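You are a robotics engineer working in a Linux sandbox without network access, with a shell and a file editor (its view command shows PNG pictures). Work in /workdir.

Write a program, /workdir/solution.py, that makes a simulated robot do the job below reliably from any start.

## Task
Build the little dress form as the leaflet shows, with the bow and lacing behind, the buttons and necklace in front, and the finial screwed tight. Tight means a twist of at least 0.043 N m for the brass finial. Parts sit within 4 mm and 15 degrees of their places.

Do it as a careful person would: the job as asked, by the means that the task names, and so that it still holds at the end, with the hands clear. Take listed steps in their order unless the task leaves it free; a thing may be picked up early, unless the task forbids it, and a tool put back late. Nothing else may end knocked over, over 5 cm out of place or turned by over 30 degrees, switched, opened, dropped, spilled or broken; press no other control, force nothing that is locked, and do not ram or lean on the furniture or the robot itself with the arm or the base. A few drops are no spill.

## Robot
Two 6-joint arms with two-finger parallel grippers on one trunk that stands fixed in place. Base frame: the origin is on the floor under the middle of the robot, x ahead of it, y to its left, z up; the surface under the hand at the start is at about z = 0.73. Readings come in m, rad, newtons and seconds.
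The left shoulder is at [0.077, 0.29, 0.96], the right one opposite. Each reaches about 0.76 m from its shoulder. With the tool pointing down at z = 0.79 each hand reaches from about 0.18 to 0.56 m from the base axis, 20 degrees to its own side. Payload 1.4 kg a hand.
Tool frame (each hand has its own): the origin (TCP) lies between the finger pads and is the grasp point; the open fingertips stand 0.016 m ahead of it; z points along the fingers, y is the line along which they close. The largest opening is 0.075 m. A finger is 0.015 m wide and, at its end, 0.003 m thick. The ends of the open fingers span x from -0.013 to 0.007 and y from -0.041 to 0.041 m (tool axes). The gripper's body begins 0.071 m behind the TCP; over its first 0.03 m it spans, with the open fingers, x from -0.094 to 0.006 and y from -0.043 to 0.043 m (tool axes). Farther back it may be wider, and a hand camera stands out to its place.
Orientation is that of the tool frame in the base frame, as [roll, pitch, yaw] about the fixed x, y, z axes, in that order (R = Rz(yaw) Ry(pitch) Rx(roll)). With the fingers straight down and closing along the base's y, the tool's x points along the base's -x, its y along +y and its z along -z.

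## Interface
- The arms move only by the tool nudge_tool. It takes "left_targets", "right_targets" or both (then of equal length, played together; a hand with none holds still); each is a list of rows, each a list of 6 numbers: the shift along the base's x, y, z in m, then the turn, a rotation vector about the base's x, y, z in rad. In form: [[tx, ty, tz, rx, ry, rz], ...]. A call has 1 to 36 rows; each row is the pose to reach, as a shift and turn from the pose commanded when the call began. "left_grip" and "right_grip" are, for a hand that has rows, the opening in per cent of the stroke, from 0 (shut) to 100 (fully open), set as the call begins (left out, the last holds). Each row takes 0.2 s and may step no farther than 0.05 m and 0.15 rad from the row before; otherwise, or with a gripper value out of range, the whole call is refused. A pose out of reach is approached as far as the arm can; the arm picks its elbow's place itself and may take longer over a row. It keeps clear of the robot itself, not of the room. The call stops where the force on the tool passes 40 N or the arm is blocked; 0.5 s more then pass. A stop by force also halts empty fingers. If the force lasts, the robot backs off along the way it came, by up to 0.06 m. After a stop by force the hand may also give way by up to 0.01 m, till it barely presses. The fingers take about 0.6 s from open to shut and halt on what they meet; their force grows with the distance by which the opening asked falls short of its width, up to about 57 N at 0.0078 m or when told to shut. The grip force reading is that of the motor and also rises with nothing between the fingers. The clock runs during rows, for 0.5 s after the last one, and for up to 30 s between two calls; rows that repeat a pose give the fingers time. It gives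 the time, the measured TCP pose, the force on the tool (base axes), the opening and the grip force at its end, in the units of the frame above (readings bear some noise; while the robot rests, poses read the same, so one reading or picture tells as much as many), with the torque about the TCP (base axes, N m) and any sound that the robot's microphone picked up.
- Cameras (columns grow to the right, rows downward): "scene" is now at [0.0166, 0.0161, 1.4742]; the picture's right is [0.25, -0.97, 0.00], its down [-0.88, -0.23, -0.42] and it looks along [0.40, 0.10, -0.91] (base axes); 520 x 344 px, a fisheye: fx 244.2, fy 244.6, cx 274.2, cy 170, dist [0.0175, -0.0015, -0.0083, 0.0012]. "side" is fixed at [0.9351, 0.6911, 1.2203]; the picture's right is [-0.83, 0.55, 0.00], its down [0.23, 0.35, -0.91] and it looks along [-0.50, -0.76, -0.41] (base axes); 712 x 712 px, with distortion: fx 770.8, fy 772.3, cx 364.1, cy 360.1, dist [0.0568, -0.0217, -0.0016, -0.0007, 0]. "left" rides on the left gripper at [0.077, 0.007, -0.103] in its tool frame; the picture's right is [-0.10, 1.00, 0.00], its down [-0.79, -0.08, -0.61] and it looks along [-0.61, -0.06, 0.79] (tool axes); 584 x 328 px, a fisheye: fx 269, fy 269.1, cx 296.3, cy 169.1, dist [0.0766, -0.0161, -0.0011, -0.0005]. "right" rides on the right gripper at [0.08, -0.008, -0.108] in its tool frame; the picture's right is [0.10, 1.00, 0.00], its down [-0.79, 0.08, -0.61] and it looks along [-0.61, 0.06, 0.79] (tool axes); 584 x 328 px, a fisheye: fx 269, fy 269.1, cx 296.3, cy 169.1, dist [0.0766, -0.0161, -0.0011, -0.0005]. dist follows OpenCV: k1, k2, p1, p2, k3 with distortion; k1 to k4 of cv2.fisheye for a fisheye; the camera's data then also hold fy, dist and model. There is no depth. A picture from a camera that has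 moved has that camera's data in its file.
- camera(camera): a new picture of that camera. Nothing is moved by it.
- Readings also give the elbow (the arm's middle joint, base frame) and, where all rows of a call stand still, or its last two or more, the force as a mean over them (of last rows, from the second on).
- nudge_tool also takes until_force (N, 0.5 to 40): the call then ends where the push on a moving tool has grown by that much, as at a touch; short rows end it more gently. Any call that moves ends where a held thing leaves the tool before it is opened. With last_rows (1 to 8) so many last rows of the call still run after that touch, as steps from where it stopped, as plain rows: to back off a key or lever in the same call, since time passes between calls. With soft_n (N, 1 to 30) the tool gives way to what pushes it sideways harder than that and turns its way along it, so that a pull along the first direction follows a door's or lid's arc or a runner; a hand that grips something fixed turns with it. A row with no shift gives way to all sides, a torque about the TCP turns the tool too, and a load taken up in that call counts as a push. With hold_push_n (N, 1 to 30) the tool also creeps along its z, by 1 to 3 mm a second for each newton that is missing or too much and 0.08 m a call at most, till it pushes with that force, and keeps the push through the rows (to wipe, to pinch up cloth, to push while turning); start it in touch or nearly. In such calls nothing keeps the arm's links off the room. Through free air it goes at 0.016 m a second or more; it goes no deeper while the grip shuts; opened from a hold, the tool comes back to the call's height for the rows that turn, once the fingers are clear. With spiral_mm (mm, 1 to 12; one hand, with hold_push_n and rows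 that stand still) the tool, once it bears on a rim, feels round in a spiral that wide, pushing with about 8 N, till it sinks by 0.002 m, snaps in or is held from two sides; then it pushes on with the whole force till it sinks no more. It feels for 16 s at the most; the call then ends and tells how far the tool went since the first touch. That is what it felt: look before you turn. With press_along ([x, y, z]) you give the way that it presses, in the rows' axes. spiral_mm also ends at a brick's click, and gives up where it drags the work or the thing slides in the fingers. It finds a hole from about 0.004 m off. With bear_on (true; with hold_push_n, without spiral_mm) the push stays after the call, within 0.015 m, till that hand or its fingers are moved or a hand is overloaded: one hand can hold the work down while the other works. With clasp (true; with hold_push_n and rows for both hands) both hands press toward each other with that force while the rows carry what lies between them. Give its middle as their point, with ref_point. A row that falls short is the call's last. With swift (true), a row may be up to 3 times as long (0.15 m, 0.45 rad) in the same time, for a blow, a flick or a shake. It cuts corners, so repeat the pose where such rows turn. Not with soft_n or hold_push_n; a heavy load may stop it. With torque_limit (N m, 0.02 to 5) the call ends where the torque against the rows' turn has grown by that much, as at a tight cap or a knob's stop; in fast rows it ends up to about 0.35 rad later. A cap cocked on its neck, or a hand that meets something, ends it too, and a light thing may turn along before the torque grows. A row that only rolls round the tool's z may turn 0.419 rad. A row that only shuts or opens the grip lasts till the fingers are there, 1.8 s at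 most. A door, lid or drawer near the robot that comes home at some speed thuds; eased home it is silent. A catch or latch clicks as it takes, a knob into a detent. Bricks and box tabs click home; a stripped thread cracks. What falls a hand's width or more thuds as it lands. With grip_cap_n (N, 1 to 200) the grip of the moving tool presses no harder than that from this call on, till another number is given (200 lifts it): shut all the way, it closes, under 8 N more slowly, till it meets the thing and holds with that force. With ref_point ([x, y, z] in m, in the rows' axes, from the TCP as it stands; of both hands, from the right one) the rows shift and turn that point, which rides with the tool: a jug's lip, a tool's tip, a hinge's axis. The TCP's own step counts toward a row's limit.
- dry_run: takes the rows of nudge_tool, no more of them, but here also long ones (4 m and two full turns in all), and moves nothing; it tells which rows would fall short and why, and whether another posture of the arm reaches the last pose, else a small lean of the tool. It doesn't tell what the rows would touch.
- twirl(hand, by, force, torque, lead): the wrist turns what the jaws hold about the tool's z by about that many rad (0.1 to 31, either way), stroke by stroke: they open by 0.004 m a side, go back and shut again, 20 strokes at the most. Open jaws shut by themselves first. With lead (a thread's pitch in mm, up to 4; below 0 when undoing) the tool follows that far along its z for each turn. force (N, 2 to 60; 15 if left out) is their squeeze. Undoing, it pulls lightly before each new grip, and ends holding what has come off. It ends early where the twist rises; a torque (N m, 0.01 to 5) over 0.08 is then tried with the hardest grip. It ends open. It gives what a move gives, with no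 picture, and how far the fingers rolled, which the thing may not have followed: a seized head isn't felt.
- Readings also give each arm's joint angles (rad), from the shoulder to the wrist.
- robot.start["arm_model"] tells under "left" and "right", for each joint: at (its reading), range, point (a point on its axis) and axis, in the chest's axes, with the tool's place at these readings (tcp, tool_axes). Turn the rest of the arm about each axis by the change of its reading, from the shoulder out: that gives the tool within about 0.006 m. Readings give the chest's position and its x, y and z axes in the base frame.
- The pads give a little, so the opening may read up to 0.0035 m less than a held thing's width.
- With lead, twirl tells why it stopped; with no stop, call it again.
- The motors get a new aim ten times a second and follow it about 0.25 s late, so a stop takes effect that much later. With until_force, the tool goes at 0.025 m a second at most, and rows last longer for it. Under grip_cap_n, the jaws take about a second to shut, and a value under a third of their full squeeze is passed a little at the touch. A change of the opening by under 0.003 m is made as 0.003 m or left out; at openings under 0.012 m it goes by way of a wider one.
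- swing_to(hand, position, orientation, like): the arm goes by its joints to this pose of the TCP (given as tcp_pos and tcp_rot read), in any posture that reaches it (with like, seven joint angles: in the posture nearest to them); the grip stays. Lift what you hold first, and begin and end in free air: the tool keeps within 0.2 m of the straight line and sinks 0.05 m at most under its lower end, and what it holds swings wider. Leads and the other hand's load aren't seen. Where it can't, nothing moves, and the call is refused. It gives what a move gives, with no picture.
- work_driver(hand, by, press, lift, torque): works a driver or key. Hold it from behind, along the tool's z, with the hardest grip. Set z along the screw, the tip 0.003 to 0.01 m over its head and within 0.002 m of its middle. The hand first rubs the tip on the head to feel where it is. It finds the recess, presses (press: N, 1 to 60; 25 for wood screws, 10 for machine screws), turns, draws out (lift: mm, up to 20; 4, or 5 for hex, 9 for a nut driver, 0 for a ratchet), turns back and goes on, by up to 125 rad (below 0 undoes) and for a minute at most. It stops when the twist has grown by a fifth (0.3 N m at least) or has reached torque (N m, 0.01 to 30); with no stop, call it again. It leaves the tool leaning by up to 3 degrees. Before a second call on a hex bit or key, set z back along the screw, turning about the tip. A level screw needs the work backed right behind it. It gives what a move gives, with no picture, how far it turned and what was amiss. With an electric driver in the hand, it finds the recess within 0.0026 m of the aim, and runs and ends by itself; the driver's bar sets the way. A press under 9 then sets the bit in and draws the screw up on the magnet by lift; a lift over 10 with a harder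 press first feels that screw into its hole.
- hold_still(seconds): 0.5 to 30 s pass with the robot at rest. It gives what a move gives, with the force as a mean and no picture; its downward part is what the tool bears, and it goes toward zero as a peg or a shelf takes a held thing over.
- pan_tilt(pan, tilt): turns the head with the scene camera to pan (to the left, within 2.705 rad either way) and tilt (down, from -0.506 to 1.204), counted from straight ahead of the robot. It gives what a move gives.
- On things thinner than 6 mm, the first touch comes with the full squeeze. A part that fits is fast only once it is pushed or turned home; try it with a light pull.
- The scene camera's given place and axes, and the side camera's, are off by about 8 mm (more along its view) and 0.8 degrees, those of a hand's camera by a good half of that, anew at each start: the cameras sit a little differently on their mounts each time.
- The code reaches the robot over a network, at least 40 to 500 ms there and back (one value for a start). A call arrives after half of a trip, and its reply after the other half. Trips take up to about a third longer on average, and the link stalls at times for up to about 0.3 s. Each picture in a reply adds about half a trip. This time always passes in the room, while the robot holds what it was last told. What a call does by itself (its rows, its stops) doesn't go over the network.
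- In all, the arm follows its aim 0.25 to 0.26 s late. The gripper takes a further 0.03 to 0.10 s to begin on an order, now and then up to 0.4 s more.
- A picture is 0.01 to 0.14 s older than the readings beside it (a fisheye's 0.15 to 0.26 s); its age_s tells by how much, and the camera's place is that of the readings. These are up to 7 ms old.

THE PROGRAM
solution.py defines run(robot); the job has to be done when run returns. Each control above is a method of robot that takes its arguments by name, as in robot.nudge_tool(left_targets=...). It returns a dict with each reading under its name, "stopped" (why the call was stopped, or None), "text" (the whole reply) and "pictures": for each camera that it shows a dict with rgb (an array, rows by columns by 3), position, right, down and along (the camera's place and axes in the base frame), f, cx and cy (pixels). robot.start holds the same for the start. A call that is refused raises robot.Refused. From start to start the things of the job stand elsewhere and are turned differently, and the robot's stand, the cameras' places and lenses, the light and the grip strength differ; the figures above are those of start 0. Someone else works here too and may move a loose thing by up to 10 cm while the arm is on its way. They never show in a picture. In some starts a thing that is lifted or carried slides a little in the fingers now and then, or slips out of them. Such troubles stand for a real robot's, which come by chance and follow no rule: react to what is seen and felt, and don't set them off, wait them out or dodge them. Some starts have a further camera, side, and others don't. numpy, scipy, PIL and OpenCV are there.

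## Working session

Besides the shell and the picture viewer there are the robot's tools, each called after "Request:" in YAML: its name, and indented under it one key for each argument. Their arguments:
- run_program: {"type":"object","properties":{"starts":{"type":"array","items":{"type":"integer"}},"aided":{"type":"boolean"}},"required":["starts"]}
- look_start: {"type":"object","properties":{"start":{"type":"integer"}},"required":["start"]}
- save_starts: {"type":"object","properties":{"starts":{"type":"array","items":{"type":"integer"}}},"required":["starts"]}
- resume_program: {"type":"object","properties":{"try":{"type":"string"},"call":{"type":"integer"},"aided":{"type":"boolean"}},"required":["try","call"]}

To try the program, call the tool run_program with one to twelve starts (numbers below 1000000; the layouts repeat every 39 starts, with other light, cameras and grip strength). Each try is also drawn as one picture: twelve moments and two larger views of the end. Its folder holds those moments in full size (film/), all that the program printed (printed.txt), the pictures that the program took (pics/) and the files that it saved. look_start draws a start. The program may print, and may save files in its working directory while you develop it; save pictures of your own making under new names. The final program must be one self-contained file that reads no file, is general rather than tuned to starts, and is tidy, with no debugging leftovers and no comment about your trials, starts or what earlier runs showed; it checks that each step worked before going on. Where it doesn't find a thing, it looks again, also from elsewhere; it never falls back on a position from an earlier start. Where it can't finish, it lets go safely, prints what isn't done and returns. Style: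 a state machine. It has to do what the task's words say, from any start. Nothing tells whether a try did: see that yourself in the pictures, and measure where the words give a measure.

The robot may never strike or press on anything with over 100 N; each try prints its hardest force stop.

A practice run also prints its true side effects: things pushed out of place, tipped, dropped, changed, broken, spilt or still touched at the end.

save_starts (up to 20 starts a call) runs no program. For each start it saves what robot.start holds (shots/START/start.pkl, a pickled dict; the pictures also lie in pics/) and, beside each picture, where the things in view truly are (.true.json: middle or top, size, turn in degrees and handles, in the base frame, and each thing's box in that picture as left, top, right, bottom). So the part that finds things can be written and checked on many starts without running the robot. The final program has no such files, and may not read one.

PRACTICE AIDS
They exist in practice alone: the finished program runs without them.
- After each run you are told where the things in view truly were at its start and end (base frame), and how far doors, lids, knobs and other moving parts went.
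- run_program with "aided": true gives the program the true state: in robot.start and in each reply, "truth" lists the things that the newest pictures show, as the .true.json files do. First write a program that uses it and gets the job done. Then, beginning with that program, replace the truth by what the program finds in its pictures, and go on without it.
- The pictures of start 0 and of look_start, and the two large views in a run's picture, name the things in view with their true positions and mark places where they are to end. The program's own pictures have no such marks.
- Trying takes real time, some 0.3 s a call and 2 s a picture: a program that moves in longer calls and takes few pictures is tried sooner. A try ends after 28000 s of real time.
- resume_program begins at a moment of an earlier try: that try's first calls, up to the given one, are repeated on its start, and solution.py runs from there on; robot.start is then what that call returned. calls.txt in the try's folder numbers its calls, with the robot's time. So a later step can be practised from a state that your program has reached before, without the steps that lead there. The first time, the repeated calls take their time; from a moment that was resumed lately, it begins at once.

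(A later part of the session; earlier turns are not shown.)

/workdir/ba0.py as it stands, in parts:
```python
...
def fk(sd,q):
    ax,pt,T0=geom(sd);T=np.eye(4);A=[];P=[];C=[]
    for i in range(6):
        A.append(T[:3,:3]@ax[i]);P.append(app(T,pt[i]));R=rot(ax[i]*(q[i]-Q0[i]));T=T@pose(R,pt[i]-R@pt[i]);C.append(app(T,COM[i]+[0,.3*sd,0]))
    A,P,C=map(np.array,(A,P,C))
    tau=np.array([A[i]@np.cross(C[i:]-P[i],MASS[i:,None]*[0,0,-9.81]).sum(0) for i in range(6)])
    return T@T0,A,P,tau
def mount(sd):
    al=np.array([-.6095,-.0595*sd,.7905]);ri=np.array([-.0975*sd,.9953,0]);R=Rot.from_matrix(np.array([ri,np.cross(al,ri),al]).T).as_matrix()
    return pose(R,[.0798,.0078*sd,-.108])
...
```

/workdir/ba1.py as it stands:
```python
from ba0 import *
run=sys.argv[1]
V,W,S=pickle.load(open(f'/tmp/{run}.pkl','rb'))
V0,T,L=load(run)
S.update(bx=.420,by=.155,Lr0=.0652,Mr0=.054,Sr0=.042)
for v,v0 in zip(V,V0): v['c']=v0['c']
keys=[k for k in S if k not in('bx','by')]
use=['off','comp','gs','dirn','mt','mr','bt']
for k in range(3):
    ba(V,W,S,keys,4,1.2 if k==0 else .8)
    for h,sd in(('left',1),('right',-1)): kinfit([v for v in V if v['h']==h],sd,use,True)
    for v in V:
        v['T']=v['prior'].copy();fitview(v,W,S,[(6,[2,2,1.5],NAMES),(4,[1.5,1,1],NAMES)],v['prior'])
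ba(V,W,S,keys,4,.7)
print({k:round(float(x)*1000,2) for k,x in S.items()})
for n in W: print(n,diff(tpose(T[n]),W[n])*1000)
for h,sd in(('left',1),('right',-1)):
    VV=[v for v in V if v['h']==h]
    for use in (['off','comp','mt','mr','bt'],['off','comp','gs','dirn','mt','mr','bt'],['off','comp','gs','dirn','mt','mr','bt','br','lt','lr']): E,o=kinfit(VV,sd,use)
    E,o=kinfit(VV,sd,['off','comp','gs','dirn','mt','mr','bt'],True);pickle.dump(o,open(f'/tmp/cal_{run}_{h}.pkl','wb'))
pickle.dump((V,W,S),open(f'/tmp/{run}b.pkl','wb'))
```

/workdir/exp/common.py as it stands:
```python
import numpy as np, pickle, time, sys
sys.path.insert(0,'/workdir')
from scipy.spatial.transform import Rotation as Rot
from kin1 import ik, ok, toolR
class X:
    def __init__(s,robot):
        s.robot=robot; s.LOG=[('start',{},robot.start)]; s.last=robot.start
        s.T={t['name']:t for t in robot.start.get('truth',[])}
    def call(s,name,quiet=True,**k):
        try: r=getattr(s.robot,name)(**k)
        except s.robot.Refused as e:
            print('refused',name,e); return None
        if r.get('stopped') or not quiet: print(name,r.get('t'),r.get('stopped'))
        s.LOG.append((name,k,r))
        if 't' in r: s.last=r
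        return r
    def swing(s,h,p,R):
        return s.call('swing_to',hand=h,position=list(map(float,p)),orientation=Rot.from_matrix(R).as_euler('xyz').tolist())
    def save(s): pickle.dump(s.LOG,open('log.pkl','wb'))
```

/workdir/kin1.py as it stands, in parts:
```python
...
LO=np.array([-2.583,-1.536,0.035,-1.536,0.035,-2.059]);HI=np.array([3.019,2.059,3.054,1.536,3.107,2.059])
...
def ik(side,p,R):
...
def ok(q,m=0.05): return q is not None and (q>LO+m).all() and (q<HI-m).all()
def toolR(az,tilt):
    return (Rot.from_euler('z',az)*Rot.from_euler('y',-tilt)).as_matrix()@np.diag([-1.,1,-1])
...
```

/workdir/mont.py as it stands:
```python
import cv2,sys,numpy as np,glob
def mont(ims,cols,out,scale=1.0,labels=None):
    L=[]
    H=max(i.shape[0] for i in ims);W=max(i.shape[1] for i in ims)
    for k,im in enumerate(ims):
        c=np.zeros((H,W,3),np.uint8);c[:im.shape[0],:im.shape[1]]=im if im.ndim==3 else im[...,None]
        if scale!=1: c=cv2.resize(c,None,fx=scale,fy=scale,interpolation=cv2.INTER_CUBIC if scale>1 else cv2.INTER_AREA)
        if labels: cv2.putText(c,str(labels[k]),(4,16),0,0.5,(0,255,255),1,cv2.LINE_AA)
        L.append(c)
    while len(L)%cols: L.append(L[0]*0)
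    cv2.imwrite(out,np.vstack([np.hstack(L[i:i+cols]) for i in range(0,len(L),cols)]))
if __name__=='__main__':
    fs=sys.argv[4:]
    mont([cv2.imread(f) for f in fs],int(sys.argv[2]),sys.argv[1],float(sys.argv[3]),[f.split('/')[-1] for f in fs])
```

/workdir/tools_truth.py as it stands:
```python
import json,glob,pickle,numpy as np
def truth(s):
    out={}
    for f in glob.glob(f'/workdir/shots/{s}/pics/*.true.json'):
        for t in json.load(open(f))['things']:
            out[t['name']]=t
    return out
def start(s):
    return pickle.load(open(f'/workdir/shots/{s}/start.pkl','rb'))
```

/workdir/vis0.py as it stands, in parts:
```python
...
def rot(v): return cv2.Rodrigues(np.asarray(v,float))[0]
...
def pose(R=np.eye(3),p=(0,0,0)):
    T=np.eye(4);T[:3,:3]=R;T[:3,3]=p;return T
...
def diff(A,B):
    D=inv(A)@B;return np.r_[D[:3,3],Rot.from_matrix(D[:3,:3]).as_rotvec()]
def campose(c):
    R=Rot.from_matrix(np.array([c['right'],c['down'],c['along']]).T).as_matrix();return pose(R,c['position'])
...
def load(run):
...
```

```bash
cd /workdir
cat >> exp/common.py <<'EOF'
from ba0 import fk, mount
from vis0 import pose, inv, rot, rz, app, tpose, diff
SD={'left':1,'right':-1}
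class Y(X):
    def __init__(s,robot,run):
        X.__init__(s,robot); s.cal={h:pickle.load(open(f'/tmp/cal_{run}_{h}.pkl','rb')) for h in SD}; s.cmd={h:s.read(h) for h in SD}
    def read(s,h): return pose(Rot.from_euler('xyz',s.last[h+'_tcp_rot']).as_matrix(),s.last[h+'_tcp_pos'])
    def nominal(s,h,T):
        o=s.cal[h];q=ik(SD[h],T[:3,3]-o['bt'],T[:3,:3])
        if q is None: return None
        tau=fk(SD[h],q)[3];q=q-o['off']-o['comp']*tau-o['gs']*np.tanh(tau/.05)
        return fk(SD[h],q)[0] if ok(q,0.02) else None
    def true(s,h):
        T=s.read(h);o=s.cal[h];q=ik(SD[h],T[:3,3],T[:3,:3]);tau=fk(SD[h],q)[3]
        return pose(p=o['bt'])@fk(SD[h],q+o['off']+o['comp']*tau+o['gs']*np.tanh(tau/.05))[0]
    def go(s,h,T):
        N=s.nominal(h,T)
        if N is None: print('unreachable',h,T[:3,3]); return None
        r=s.swing(h,N[:3,3],N[:3,:3])
        if r: s.cmd[h]=N
        return r
    def rows(s,h,Ns,**k):
        C=s.cmd[h];rows=[np.r_[N[:3,3]-C[:3,3],Rot.from_matrix(N[:3,:3]@C[:3,:3].T).as_rotvec()].tolist() for N in Ns]
        if 'grip' in k: k[h+'_grip']=k.pop('grip')
        r=s.call('nudge_tool',**{h+'_targets':rows},**k)
        if r: s.cmd[h]=Ns[-1] if not r['stopped'] else s.read(h)
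        return r
    def line(s,h,T,ds=.02,da=.1,**k):
        N=s.nominal(h,T)
        if N is None: print('unreachable',h,T[:3,3]); return None
        C=s.cmd[h];d=N[:3,3]-C[:3,3];w=Rot.from_matrix(N[:3,:3]@C[:3,:3].T).as_rotvec()
        n=min(36,int(max(np.linalg.norm(d)/ds,np.linalg.norm(w)/da))+1)
        return s.rows(h,[pose(rot(w*t)@C[:3,:3],C[:3,3]+d*t) for t in np.arange(1,n+1)/n],**k)
    def grip(s,h,g,**k): return s.rows(h,[s.cmd[h]],grip=g,**k)
    def err(s,h,T):
        A=s.true(h);return np.r_[(A[:3,3]-T[:3,3])*1000,np.degrees(Rot.from_matrix(A[:3,:3]@T[:3,:3].T).as_rotvec())].round(2)
    def pic(s,h,tag=''):
        r=s.call('camera',camera=h);r['tag']=tag;return r
def TP(p,az,tilt): return pose(toolR(np.radians(az),np.radians(tilt)),p)
np.set_printoptions(precision=4,suppress=True,linewidth=170)
EOF
cat > solution.py <<'EOF'
import sys; sys.path.insert(0,'/workdir/exp')
from common import *
def run(robot):
    x=Y(robot,'005_start2')
    try: body(x)
    finally: x.save()
def body(x):
    h='right'
    x.go(h,TP([.30,-.28,.86],-20,0))
    for g in (100,70,40,20,10,0):
        r=x.grip(h,g);print(g,r['right_width'],r['right_finger_force']);x.pic(h,f'open{g}')
    x.grip(h,50)
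    for T in (TP([.40,-.1,.86],20,0),TP([.47,-.05,.95],30,30)):
        x.go(h,T);print('arrive',x.err(h,T))
        for ax in range(3):
            for sgn in (1,1,1,1,-1,-1,-1,-1,-1,-1,1,1):
                T=T.copy();T[ax,3]+=sgn*.0007;r=x.line(h,T);print(ax,sgn,x.err(h,T),r['right_ft_force'],r['right_wrist_torque'])
    x.grip(h,100)
    # low views of parts
    def low(h,n,az,tilt,d=0.0):
        c=np.array(x.T[n]['centre']);c[2]=.80
        T=TP(c-d*np.array([np.cos(np.radians(az)),np.sin(np.radians(az)),0]),az,tilt)
        if x.nominal(h,T) is None: print('skip',n,az);return
        U=T.copy();U[2,3]+=.07
        if x.go(h,U) and x.line(h,T): x.pic(h,n); x.line(h,U)
    for n,azs in (('hip block',(-10,40,85)),('neck piece',(-20,20,60)),('corset block',(-5,25,55)),('cast foot',(10,60)),('brass finial',(20,66)),('turned column',(30,70)),('middle skirt hoop',(-20,30))):
        for az in azs: low(h,n,az,25 if n in('hip block','middle skirt hoop') else 35)
    x.go(h,TP([.30,-.28,.90],0,0))
    h='left'
    x.go(h,TP([.40,.2,.92],0,20))
    for n,azs in (('bust block',(-30,0,25)),('small skirt hoop',(-50,0)),('turned column',(-70,-30)),('brass finial',(-80,-24,-5))):
        for az in azs: low(h,n,az,45 if n=='bust block' else 35,.01)
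    x.go(h,TP([.35,.2,.92],-30,20))
    # pick the hip by its peg
    h='right';c=np.array(x.T['hip block']['centre']);c[2]=.739+.030+.0015+.016
    T=TP(c,25,0);U=T.copy();U[2,3]+=.04
    x.grip(h,40);x.go(h,U);x.pic(h,'above hip');x.line(h,T,ds=.01);print(x.err(h,T));x.pic(h,'at hip');x.pic('side')
    r=x.grip(h,0);print(r['right_width'],r['right_finger_force']);x.pic(h,'hip held')
    x.line(h,U);x.pic(h,'hip lifted')
    x.line(h,TP([.36,-.08,.93],25,0))
    x.line(h,TP([.40,-.02,.95],60,85));x.pic(h,'hip tilted')
    L=TP([.43,.03,.905],-100,35)
    x.go('left',TP([.42,.12,.93],-90,35));x.pic('left','hip under');x.pic('side')
    x.line('left',TP([.43,.07,.93],-100,40));x.pic('left','hip under')
    r=x.call('hold_still',seconds=1);print(r['text'])
EOF
```

```text
(no output)
```

Request:
run_program:
  starts: [2]
  aided: true

```text
start 2: the program ran to its end; ended at 201 s after 219 calls; force stops 0; side effects: df hips is still touched; picture: runs/006_start2/film.png
truly, at the start (base frame, m): cast foot middle [0.473, -0.045, 0.752], turned -135.0 degrees; turned column middle [0.463, 0.066, 0.759], turned -54.0 degrees; large skirt hoop middle [0.661, 0.041, 0.755], turned -120.0 degrees; middle skirt hoop middle [0.419, -0.235, 0.755], turned 97.0 degrees; small skirt hoop middle [0.541, 0.153, 0.755], turned -99.0 degrees; hip block middle [0.301, -0.132, 0.758], turned 25.0 degrees; corset block middle [0.585, -0.093, 0.76], turned -160.0 degrees; bust block middle [0.681, 0.248, 0.761], turned 167.0 degrees; neck piece middle [0.511, -0.162, 0.752], turned -125.0 degrees; brass finial middle [0.433, 0.02, 0.748], turned 156.0 degrees; teal project board middle [0.494, -0.067, 0.734], turned -135.0 degrees; dress form leaflet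 middle [0.686, -0.262, 0.863], turned -135.0 degrees
truly, at the end (base frame, m): cast foot middle [0.473, -0.045, 0.752], turned -135.0 degrees; turned column middle [0.463, 0.066, 0.759], turned -54.0 degrees; large skirt hoop middle [0.661, 0.041, 0.755], turned -120.0 degrees; middle skirt hoop middle [0.419, -0.235, 0.755], turned 97.0 degrees; small skirt hoop middle [0.541, 0.153, 0.755], turned -99.0 degrees; hip block middle [0.41, 0.008, 0.947], turned 68.0 degrees; corset block middle [0.585, -0.093, 0.76], turned -160.0 degrees; bust block middle [0.681, 0.248, 0.761], turned 167.0 degrees; neck piece middle [0.456, -0.124, 0.752], turned -137.0 degrees; brass finial middle [0.433, 0.02, 0.748], turned 156.0 degrees; teal project board middle [0.494, -0.067, 0.734], turned -135.0 degrees; dress form leaflet middle [0.686, -0.262, 0.863], turned -135.0 degrees
  0.02 -0.17  0.27] [-1.5, -1.2, 0.3] [0.02, 0.03, 0.0]
1 -1 [ 0.26  0.25  0.49  0.02 -0.17  0.27] [2.1, 0.9, -0.2] [0.03, -0.02, 0.01]
1 -1 [ 0.05  0.35 -0.55 -0.09  0.02  0.16] [2.3, 1.2, 1.4] [0.0, 0.07, 0.0]
1 -1 [ 0.04  0.07 -0.55 -0.09  0.03  0.16] [2.8, 1.0, 0.6] [0.03, 0.01, 0.0]
1 -1 [ 0.04  0.67 -0.55 -0.09  0.03  0.16] [3.9, 1.9, 0.2] [0.01, -0.01, 0.02]
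1 -1 [-0.26  0.28 -0.65 -0.09  0.02  0.04] [7.4, 4.2, 0.8] [0.01, 0.0, 0.01]
1 -1 [-0.26  0.98 -0.84 -0.07  0.1   0.07] [2.8, 2.4, 2.0] [0.02, 0.05, 0.0]
1 1 [-0.26  0.28 -0.84 -0.07  0.1   0.07] [3.1, 2.4, 0.8] [-0.03, 0.05, 0.04]
1 1 [-0.26 -0.52 -0.84 -0.07  0.1   0.07] [2.2, 1.9, -0.2] [0.0, 0.0, -0.01]
2 1 [-0.26 -0.52 -1.54 -0.07  0.1   0.07] [2.7, 2.2, 0.2] [-0.01, 0.01, 0.02]
2 1 [-0.26 -0.22 -1.64 -0.07  0.1   0.07] [-0.1, 0.1, -0.9] [0.0, -0.04, -0.01]
2 1 [-0.36 -0.03 -1.45 -0.09  0.02  0.04] [-0.1, -0.7, -1.0] [0.02, -0.03, 0.03]
2 1 [-0.15  0.18 -0.67 -0.03 -0.08  0.04] [-0.7, 0.4, -1.8] [0.05, -0.02, 0.01]
2 -1 [-0.15  0.37 -0.07 -0.03 -0.07  0.16] [-0.5, -1.0, -0.1] [0.0, 0.02, -0.02]
2 -1 [ 0.05  0.38 -0.25 -0.09  0.03  0.16] [0.3, -0.4, 1.3] [0.01, 0.03, -0.02]
2 -1 [ 0.05  0.38  0.45 -0.09  0.03  0.16] [0.5, 0.6, -0.1] [0.03, 0.0, 0.02]
2 -1 [-0.65  0.46  0.35 -0.09  0.02  0.16] [0.4, 1.3, 1.8] [-0.02, 0.04, 0.01]
2 -1 [-0.76 -0.14 -0.34 -0.09  0.02  0.04] [4.2, 2.0, 1.2] [-0.04, 0.07, -0.02]
2 -1 [-0.86 -0.24  0.18 -0.15  0.12  0.04] [2.2, 1.9, 0.4] [-0.01, 0.04, 0.0]
2 1 [-0.86 -0.24 -0.52 -0.15  0.12  0.04] [2.0, 0.8, 1.5] [-0.03, 0.04, 0.0]
2 1 [-0.16  0.47 -0.45 -0.09  0.02  0.04] [-5.8, -3.8, -2.2] [0.04, 0.01, 0.04]
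[-0.95  0.08  0.93 -0.12  0.3   0.15]
0.0078 55.3
t: 201.3
left_tcp_pos: [0.4311, 0.0685, 0.9337]
left_tcp_rot: [3.099, 0.7, 1.354]
left_ft_force: [-2.9, 1.9, -0.4]
left_mean force: [-3.42, 1.14, -0.88]
left_wrist_torque: [0.02, -0.03, 0.04]
left_width: 0.0751
left_finger_force: 0.1
left_joint angles: [0.394, 0.499, 0.0, 1.431, 1.011, 0.894, -1.307]
left_elbow: [0.1952, 0.2439, 1.1922]
right_tcp_pos: [0.3916, -0.0179, 0.9621]
right_tcp_rot: [-2.684, 1.513, -1.633]
right_ft_force: [0.5, 0.5, 1.5]
right_mean force: [-0.65, 0.37, 1.27]
right_wrist_torque: [-0.02, -0.02, -0.06]
right_width: 0.0078
right_finger_force: 54.9
right_joint angles: [0.513, 0.155, 0.0, 2.583, -1.108, 1.035, -0.056]
right_elbow: [0.1129, -0.2701, 1.221]
chest position: [0.0001, -0.0001, 0.9599]
chest axes: [[1.0, 0.0, 0.0], [0.0, 1.0, 0.0], [0.0, 0.0, 1.0]]
head pan, tilt: [-0.326, 0.78]
```

```bash
cd /workdir; head -50 runs/006_start2/printed.txt | cut -c1-110; cat > tagged.py <<'EOF'
import pickle,sys,cv2,numpy as np
from mont import mont
def pics(run):
    L=pickle.load(open(f'/workdir/runs/{run}/log.pkl','rb'))
    return [(r.get('tag',''),k['camera'],r['pictures'][k['camera']]['rgb'][:,:,::-1].copy(),r) for n,k,r in L if n=='camera']
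EOF
python3 -c "
from tagged import *
P=pics('006_start2')
print([(i,p[0],[t['centre'] for t in p[3]['truth'] if 'neck' in t['name']]) for i,p in enumerate(P)])
Q=[(i,p) for i,p in enumerate(P) if p[1]!='side']
mont([p[2] for i,p in Q],6,'pics/a.png',.55,[f'{i} {p[0]}' for i,p in Q])
"
```

```text
100 0.0751 0.0
70 0.053 0.0
40 0.0299 0.1
20 0.015 0.1
10 0.0082 0.2
0 0.0 41.9
arrive [-0.45  0.31  0.31 -0.13  0.05 -0.34]
0 1 [-0.95  0.41  0.91 -0.13  0.05 -0.23] [-3.4, -1.8, -0.1] [0.03, -0.02, -0.01]
0 1 [-0.17  0.83  0.2  -0.13  0.05 -0.34] [1.8, 2.4, -0.5] [0.01, 0.04, -0.05]
0 1 [-1.25  0.64  0.12 -0.17  0.16 -0.35] [-2.4, -0.8, 0.0] [0.01, 0.0, -0.02]
0 1 [-1.06  1.15  0.12 -0.17  0.16 -0.35] [-3.8, -0.6, 0.3] [0.03, -0.02, -0.01]
0 -1 [-0.36  1.05  0.22 -0.17  0.16 -0.35] [-1.3, -0.6, -0.6] [0.01, -0.01, -0.02]
0 -1 [-1.02  0.05 -0.24 -0.22  0.31 -0.35] [3.6, 3.7, -0.8] [0.03, 0.01, -0.02]
0 -1 [-0.42  0.05 -0.24 -0.22  0.31 -0.35] [3.1, 2.4, -0.7] [0.05, 0.02, 0.02]
0 -1 [-0.99 -0.65 -0.22 -0.26  0.42 -0.35] [-0.7, 0.7, 0.8] [-0.03, 0.04, -0.06]
0 -1 [-0.98 -0.37 -0.61 -0.26  0.42 -0.23] [3.2, 1.6, 0.0] [0.02, 0.01, -0.03]
0 -1 [-0.68 -0.38 -0.31 -0.26  0.42 -0.23] [3.8, 1.7, 0.2] [0.03, 0.01, -0.03]
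0 1 [-1.38 -0.38 -0.31 -0.26  0.42 -0.23] [3.3, 1.3, -0.3] [-0.02, 0.01, 0.01]
0 1 [-1.68 -0.57 -0.51 -0.25  0.42 -0.23] [0.4, 1.7, 0.5] [0.0, 0.02, -0.05]
1 1 [-0.81  0.01  0.25 -0.2   0.26 -0.23] [3.7, 1.4, 0.1] [0.02, 0.01, 0.01]
1 1 [-0.72 -0.6   0.14 -0.18  0.21 -0.12] [-1.9, -1.8, -0.3] [0.0, -0.02, -0.03]
1 1 [-0.33 -0.8   0.33 -0.16  0.16 -0.12] [-2.6, -1.8, 0.7] [0.05, -0.01, 0.03]
1 1 [-0.24 -0.63  0.2  -0.08  0.07 -0.12] [0.9, 0.5, 0.5] [0.02, 0.0, 0.0]
1 -1 [-0.32 -0.02  0.12 -0.17  0.15 -0.12] [0.7, -0.7, -0.5] [0.02, -0.03, 0.0]
1 -1 [-1.31 -0.6  -0.54 -0.2   0.26 -0.12] [3.1, 2.6, 0.2] [-0.01, 0.01, 0.01]
1 -1 [-1.4  -0.19 -0.64 -0.22  0.31 -0.23] [-0.4, -0.5, -0.8] [0.02, -0.05, -0.01]
1 -1 [-1.4   0.51 -0.64 -0.22  0.31 -0.23] [1.3, 0.0, -1.5] [0.0, 0.01, -0.01]
1 -1 [-1.03 -0.17 -0.15 -0.18  0.21 -0.23] [1.9, 2.7, -0.5] [0.02, 0.0, -0.08]
1 -1 [-0.84 -0.55 -0.14 -0.17  0.22 -0.23] [5.0, 3.6, -0.8] [-0.01, 0.02, -0.03]
1 1 [-0.53 -0.85 -0.14 -0.19  0.27 -0.12] [-0.6, -0.3, -0.8] [0.04, 0.01, -0.01]
1 1 [-0.44 -0.67  0.24 -0.16  0.16 -0.12] [-2.5, -1.7, 0.0] [0.01, 0.0, 0.0]
2 1 [-0.54 -0.77  0.14 -0.16  0.17 -0.12] [-1.5, -0.6, -1.4] [0.0, -0.01, 0.01]
2 1 [-0.54 -0.77 -0.66 -0.16  0.16 -0.12] [0.0, -0.9, -1.2] [0.01, 0.0, 0.02]
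2 1 [-0.75  0.1  -0.48 -0.12  0.06 -0.06] [6.6, 3.4, -1.5] [-0.03, -0.03, 0.05]
2 1 [-0.35 -0.09 -0.78 -0.12  0.06 -0.06] [-1.6, -1.5, -0.8] [0.03, -0.04, 0.01]
2 -1 [-0.16 -0.57  0.02 -0.12  0.06 -0.12] [2.8, 1.6, 0.6] [0.02, -0.01, -0.01]
2 -1 [-0.24 -0.66  0.54 -0.16  0.17 -0.12] [-1.0, -0.3, -0.3] [-0.01, 0.02, 0.01]
2 -1 [-1.32 -0.49  0.05 -0.18  0.22 -0.06] [2.5, 2.0, -1.1] [-0.02, 0.02, 0.0]
2 -1 [-1.52 -0.69 -0.44 -0.18  0.22 -0.06] [2.7, 2.1, -0.1] [0.0, 0.02, -0.05]
2 -1 [-1.62 -0.69  0.26 -0.18  0.21 -0.06] [1.8, 1.2, 1.0] [0.01, 0.05, 0.01]
2 -1 [-0.93 -0.77  0.36 -0.17  0.22 -0.06] [-3.2, -2.6, 0.5] [0.0, 0.0, 0.0]
2 1 [-1.42 -1.08 -0.54 -0.17  0.22 -0.06] [1.5, 1.3, 0.2] [-0.03, 0.02, 0.01]
2 1 [-1.23 -1.17 -0.84 -0.17  0.22 -0.06] [1.4, 0.7, -0.5] [-0.03, -0.03, 0.01]
arrive [-0.27 -1.02 -1.3   0.07  0.44  0.01]
0 1 [-0.97 -0.33 -0.99 -0.2   0.22 -0.07] [2.5, 1.7, 1.2] [-0.01, 0.06, -0.01]
0 1 [-1.08 -0.9  -1.12 -0.1   0.15 -0.04] [-0.3, -0.4, -0.4] [0.0, 0.01, -0.02]
0 1 [-0.87 -0.39 -0.18  0.05 -0.02 -0.02] [-1.9, -1.8, -0.2] [0.03, 0.01, 0.01]
0 1 [-0.28 -0.36  0.5  -0.   -0.12 -0.07] [-6.9, -3.1, -2.6] [0.05, -0.02, 0.0]
0 -1 [ 0.42 -0.36  0.6  -0.   -0.12 -0.07] [-2.9, -2.4, -1.1] [0.01, 0.03, 0.04]
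0 -1 [ 0.43  0.31  0.4  -0.   -0.12  0.04] [0.5, 0.8, -0.2] [0.02, 0.0, -0.01]
[(0, 'open100', [[0.511, -0.162, 0.752]]), (1, 'open70', [[0.511, -0.162, 0.752]]), (2, 'open40', [[0.511, -0.162, 0.752]]), (3, 'open20', [[0.511, -0.162, 0.752]]), (4, 'open10', [[0.511, -0.162, 0.752]]), (5, 'open0', [[0.511, -0.162, 0.752]]), (6, 'hip block', [[0.511, -0.162, 0.752]]), (7, 'hip block', [[0.511, -0.162, 0.752]]), (8, 'hip block', [[0.511, -0.162, 0.752]]), (9, 'neck piece', [[0.458, -0.126, 0.752]]), (10, 'neck piece', [[0.456, -0.124, 0.752]]), (11, 'neck piece', [[0.456, -0.124, 0.752]]), (12, 'corset block', [[0.456, -0.124, 0.752]]), (13, 'corset block', [[0.456, -0.124, 0.752]]), (14, 'corset block', [[0.456, -0.124, 0.752]]), (15, 'cast foot', [[0.456, -0.124, 0.752]]), (16, 'cast foot', [[0.456, -0.124, 0.752]]), (17, 'brass finial', [[0.456, -0.124, 0.752]]), (18, 'brass finial', [[0.456, -0.124, 0.752]]), (19, 'turned column', [[0.456, -0.124, 0.752]]), (20, 'turned column', [[0.456, -0.124, 0.752]]), (21, 'middle skirt hoop', [[0.456, -0.124, 0.752]]), (22, 'middle skirt hoop', [[0.456, -0.124, 0.752]]), (23, 'bust block', [[0.456, -0.124, 0.752]]), (24, 'bust block', [[0.456, -0.124, 0.752]]), (25, 'bust block', [[0.456, -0.124, 0.752]]), (26, 'small skirt hoop', [[0.456, -0.124, 0.752]]), (27, 'small skirt hoop', [[0.456, -0.124, 0.752]]), (28, 'turned column', [[0.456, -0.124, 0.752]]), (29, 'turned column', [[0.456, -0.124, 0.752]]), (30, 'brass finial', [[0.456, -0.124, 0.752]]), (31, 'brass finial', [[0.456, -0.124, 0.752]]), (32, 'brass finial', [[0.456, -0.124, 0.752]]), (33, 'above hip', [[0.456, -0.124, 0.752]]), (34, 'at hip', [[0.456, -0.124, 0.752]]), (35, '', [[0.456, -0.124, 0.752]]), (36, 'hip held', [[0.456, -0.124, 0.752]]), (37, 'hip lifted', [[0.456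, -0.124, 0.752]]), (38, 'hip tilted', [[0.456, -0.124, 0.752]]), (39, 'hip under', [[0.456, -0.124, 0.752]]), (40, '', [[0.456, -0.124, 0.752]]), (41, 'hip under', [[0.456, -0.124, 0.752]])]
```

View /workdir/pics/a.png

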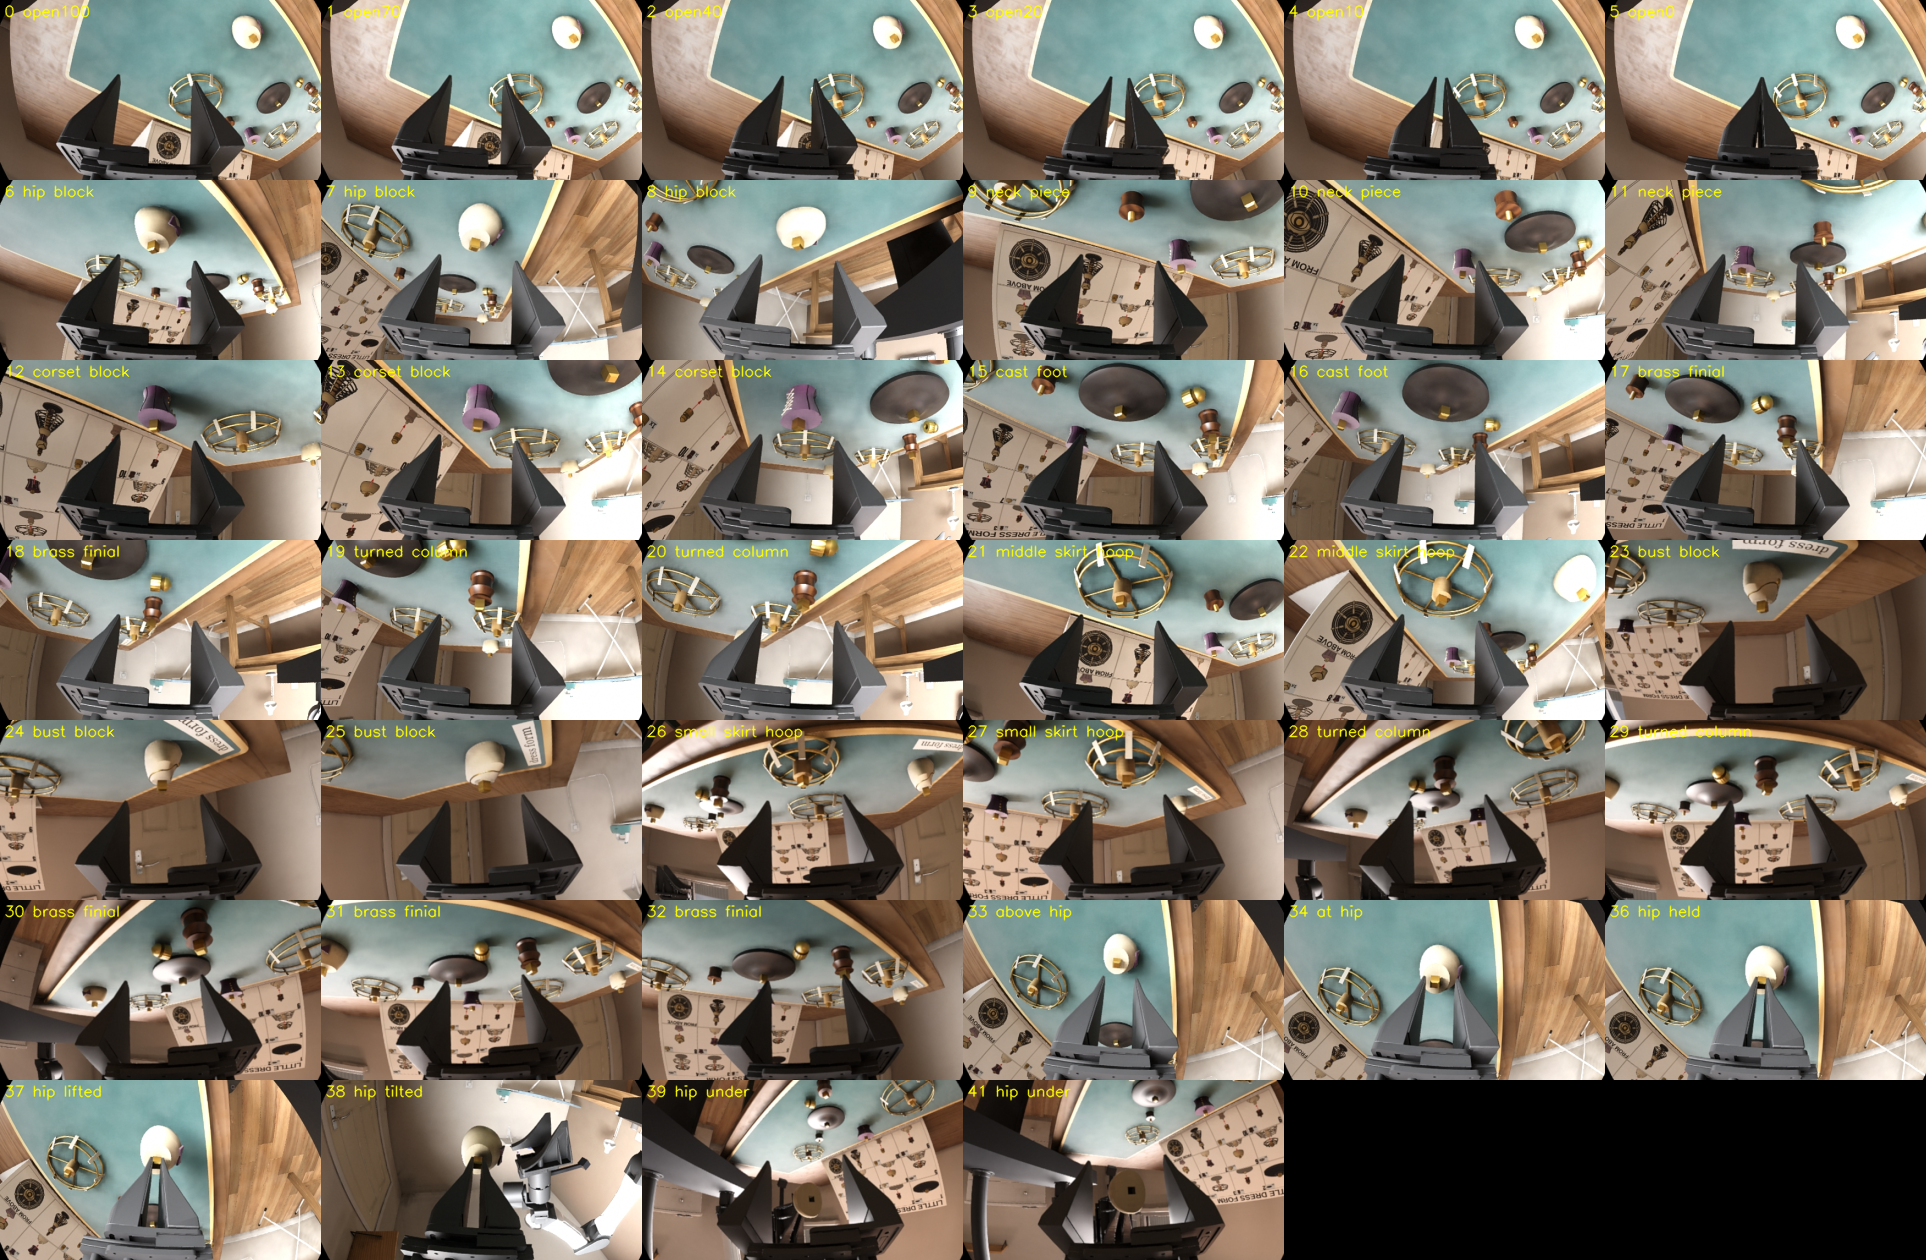

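```bash
cd /workdir; python3 -c "
from tagged import *
P=pics('006_start2')
def crop(i,x,y,s=60,g=1):
    im=cv2.copyMakeBorder(P[i][2],200,200,200,200,0)
    im=(255*(im/255.)**g).astype(np.uint8)
    return cv2.resize(im[y+200-s:y+200+s,x+200-s:x+200+s],(600,600),interpolation=cv2.INTER_CUBIC)
mont([crop(41,298,205,50,.55),crop(34,295,150,70),crop(36,295,150,70),crop(35,400,400,200,.7),crop(40,400,250,200,.7),crop(19,295,70,70)],3,'pics/a.png')
"
```

```text
(no output)
```

View /workdir/pics/a.png

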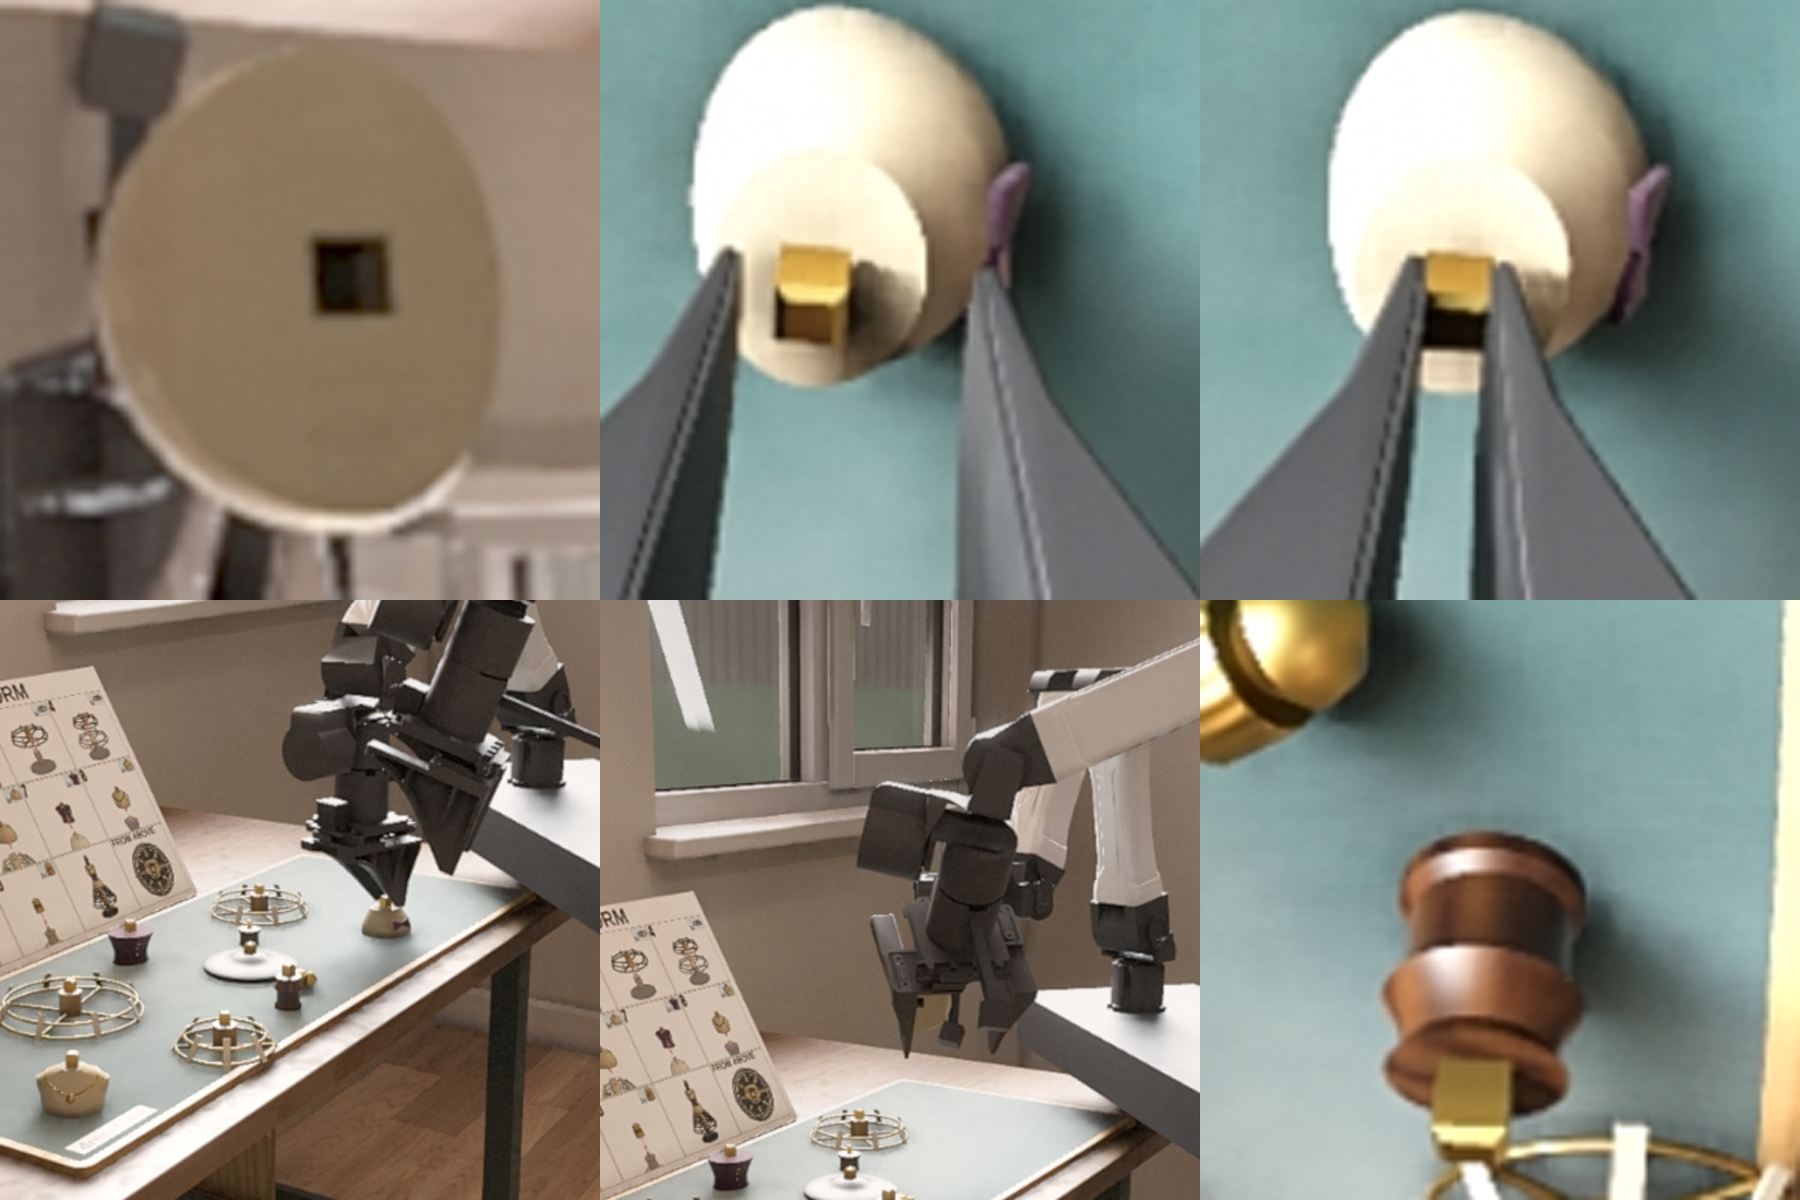

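```bash
cd /workdir
python3 -c "
from kin1 import *
def good(q): return q is not None and (q>LO+[.1,.1,.45,.15,.15,.15]).all() and (q<HI-.15).all()
for z in (0.985,):
  for r in (0.25,0.30,0.34,0.38,0.42,0.46,0.50,0.54):
    s=f'r={r:.2f} '
    for tl in (0,10,15,20,30,40,50,60,75,90):
        A=[a for a in range(0,150,2) if good(ik(1,np.array([0.06+r,0.3,z]),toolR(np.radians(a),np.radians(tl))))]
        m=0
        while m in A: m+=2
        s+=f'|{tl}: {m-2 if m else 0:3d} '
    print(s)
for z in (0.80,0.85,0.90,0.95,0.98):
  for az in (0,45):
    s=f'z={z:.2f} az={az} min tilt: '
    for r in (0.30,0.34,0.38,0.42,0.46,0.50,0.54):
        A=[t for t in range(-20,90,2) if good(ik(1,np.array([0.06+r,0.3,z]),toolR(np.radians(az),np.radians(t))))]
        s+=f'|{r}: {min(A) if A else None}..{max(A) if A else None}'
    print(s)
"
python3 -c "
from tools_truth import *
R=[]
for s in range(39):
    T=truth(s);c=np.array(T['cast foot']['centre'][:2]);R.append((round(np.hypot(*(c-[.06,-.3])),2),round(np.hypot(*(c-[.06,.3])),2)))
print(sorted((float(a),float(b)) for a,b in R))
"
```

```text
r=0.25 |0: 118 |10: 100 |15:  94 |20:  90 |30:  84 |40:  78 |50:  74 |60:  68 |75:  58 |90:   0 
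r=0.30 |0: 116 |10: 100 |15:  94 |20:  90 |30:  84 |40:  80 |50:  76 |60:  72 |75:  64 |90:   0 
r=0.34 |0:   0 |10:  90 |15:  88 |20:  86 |30:  84 |40:  80 |50:  78 |60:  74 |75:  68 |90:   0 
r=0.38 |0:   0 |10:  70 |15:  76 |20:  78 |30:  80 |40:  78 |50:  78 |60:  74 |75:  70 |90:  52 
r=0.42 |0:   0 |10:  14 |15:  58 |20:  68 |30:  74 |40:  76 |50:  76 |60:  74 |75:  72 |90:  56 
r=0.46 |0:   0 |10:   0 |15:  16 |20:  50 |30:  66 |40:  70 |50:  72 |60:  74 |75:  72 |90:  58 
r=0.50 |0:   0 |10:   0 |15:   0 |20:   0 |30:  54 |40:  64 |50:  68 |60:  70 |75:  72 |90:  60 
r=0.54 |0:   0 |10:   0 |15:   0 |20:   0 |30:  20 |40:  50 |50:  60 |60:  66 |75:  70 |90:  60 
z=0.80 az=0 min tilt: |0.3: -20..50|0.34: -20..64|0.38: -18..68|0.42: -10..70|0.46: -4..74|0.5: 6..78|0.54: 14..82
z=0.80 az=45 min tilt: |0.3: -20..80|0.34: -20..80|0.38: -20..80|0.42: -18..82|0.46: -8..84|0.5: 2..86|0.54: 16..88
z=0.85 az=0 min tilt: |0.3: -20..54|0.34: -18..64|0.38: -12..74|0.42: -6..76|0.46: 0..80|0.5: 8..82|0.54: 18..86
z=0.85 az=45 min tilt: |0.3: -20..84|0.34: -20..84|0.38: -20..84|0.42: -12..84|0.46: -2..86|0.5: 6..88|0.54: 20..88
z=0.90 az=0 min tilt: |0.3: -16..62|0.34: -12..70|0.38: -6..82|0.42: 0..82|0.46: 6..84|0.5: 12..88|0.54: 20..88
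z=0.90 az=45 min tilt: |0.3: -20..86|0.34: -18..86|0.38: -10..86|0.42: -4..88|0.46: 4..88|0.5: 14..88|0.54: 26..88
z=0.95 az=0 min tilt: |0.3: -6..72|0.34: -4..78|0.38: 2..88|0.42: 6..88|0.46: 10..88|0.5: 18..88|0.54: 26..88
z=0.95 az=45 min tilt: |0.3: -10..88|0.34: -6..88|0.38: 0..88|0.42: 6..88|0.46: 12..88|0.5: 20..88|0.54: 32..88
z=0.98 az=0 min tilt: |0.3: 0..78|0.34: 2..84|0.38: 6..88|0.42: 10..88|0.46: 14..88|0.5: 20..88|0.54: 30..88
z=0.98 az=45 min tilt: |0.3: -2..88|0.34: 2..88|0.38: 6..88|0.42: 12..88|0.46: 18..88|0.5: 26..88|0.54: 36..88
[(0.34, 0.55), (0.38, 0.48), (0.38, 0.49), (0.38, 0.49), (0.39, 0.54), (0.39, 0.54), (0.4, 0.48), (0.4, 0.59), (0.42, 0.49), (0.42, 0.49), (0.42, 0.49), (0.42, 0.49), (0.42, 0.49), (0.42, 0.5), (0.43, 0.5), (0.43, 0.54), (0.43, 0.54), (0.43, 0.54), (0.43, 0.54), (0.44, 0.48), (0.44, 0.49), (0.44, 0.5), (0.44, 0.5), (0.44, 0.5), (0.45, 0.53), (0.45, 0.59), (0.45, 0.59), (0.47, 0.49), (0.48, 0.48), (0.48, 0.54), (0.49, 0.52), (0.49, 0.54), (0.5, 0.59), (0.5, 0.59), (0.52, 0.5), (0.52, 0.5), (0.52, 0.5), (0.53, 0.49), (0.54, 0.49)]
```

```bash
cd /workdir
python3 -c "
from ba0 import *
for run in ('005_start2','005_start1'):
  V,T,L=load(run)
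  for h,sd in(('left',1),('right',-1)):
    VV=[v for v in V if v['h']==h];sc=[1000]*3+[57.3]*3
    for nm,E in (('cam vs tcp',[diff(v['tool']@mount(sd),campose(v['c'])) for v in VV]),('fk vs tcp',[diff(fk(sd,v['q'])[0],v['tool']) for v in VV]),('cam vs fk',[diff(fk(sd,v['q'])[0]@mount(sd),campose(v['c'])) for v in VV])):
        E=np.array(E)*sc;print(run,h,nm,E.mean(0),E.std(0))
"; python3 -c "
from tagged import *
P=pics('006_start2')
def crop(i,x,y,s=60,g=1):
    im=cv2.copyMakeBorder(P[i][2],200,200,200,200,0)[::-1,::-1]
    im=(255*(im/255.)**g).astype(np.uint8);x=583-x;y=327-y
    return cv2.resize(im[y+200-s:y+200+s,x+200-s:x+200+s],(450,450),interpolation=cv2.INTER_CUBIC)
mont([crop(6,288,95,55),crop(9,310,52,40),crop(12,290,90,55),crop(15,295,60,90),crop(17,297,80,25),crop(18,292,77,25),crop(23,290,85,55,.7),crop(25,300,85,55,.7),crop(26,292,75,75,.7),crop(29,300,100,45,.7),crop(31,295,98,25,.7),crop(14,290,95,55)],4,'pics/a.png')
"
```

```text
005_start2 left cam vs tcp [ 0.21 -0.12  0.21  0.02  0.06 -0.02] [0.32 0.26 0.35 0.05 0.08 0.05]
005_start2 left fk vs tcp [ 0.05 -0.04  0.09  0.01  0.02  0.01] [0.34 0.25 0.23 0.05 0.06 0.06]
005_start2 left cam vs fk [ 0.2  -0.17  0.25  0.04  0.04 -0.02] [0.3  0.34 0.39 0.06 0.07 0.08]
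005_start2 right cam vs tcp [-0.51 -0.08 -0.03  0.01  0.06 -0.03] [0.42 0.62 0.44 0.06 0.07 0.07]
005_start2 right fk vs tcp [-0.05 -0.03  0.01  0.02 -0.    0.  ] [0.31 0.25 0.26 0.05 0.07 0.06]
005_start2 right cam vs fk [-0.51 -0.06  0.    0.01  0.04 -0.04] [0.45 0.66 0.51 0.09 0.08 0.07]
005_start1 left cam vs tcp [-0.01 -0.04  0.29  0.02 -0.09  0.04] [0.38 0.35 0.31 0.06 0.09 0.07]
005_start1 left fk vs tcp [-0.04 -0.01 -0.03  0.01 -0.01 -0.01] [0.34 0.28 0.27 0.05 0.06 0.06]
005_start1 left cam vs fk [-0.02 -0.02  0.29  0.   -0.09  0.03] [0.45 0.38 0.43 0.07 0.09 0.09]
005_start1 right cam vs tcp [-0.14 -0.28 -0.4   0.02 -0.08  0.04] [0.62 0.51 0.55 0.1  0.07 0.08]
005_start1 right fk vs tcp [ 0.05  0.05 -0.06 -0.02  0.    0.  ] [0.3  0.32 0.2  0.06 0.05 0.07]
005_start1 right cam vs fk [-0.11 -0.28 -0.48  0.02 -0.07  0.05] [0.71 0.56 0.54 0.11 0.08 0.1 ]
```

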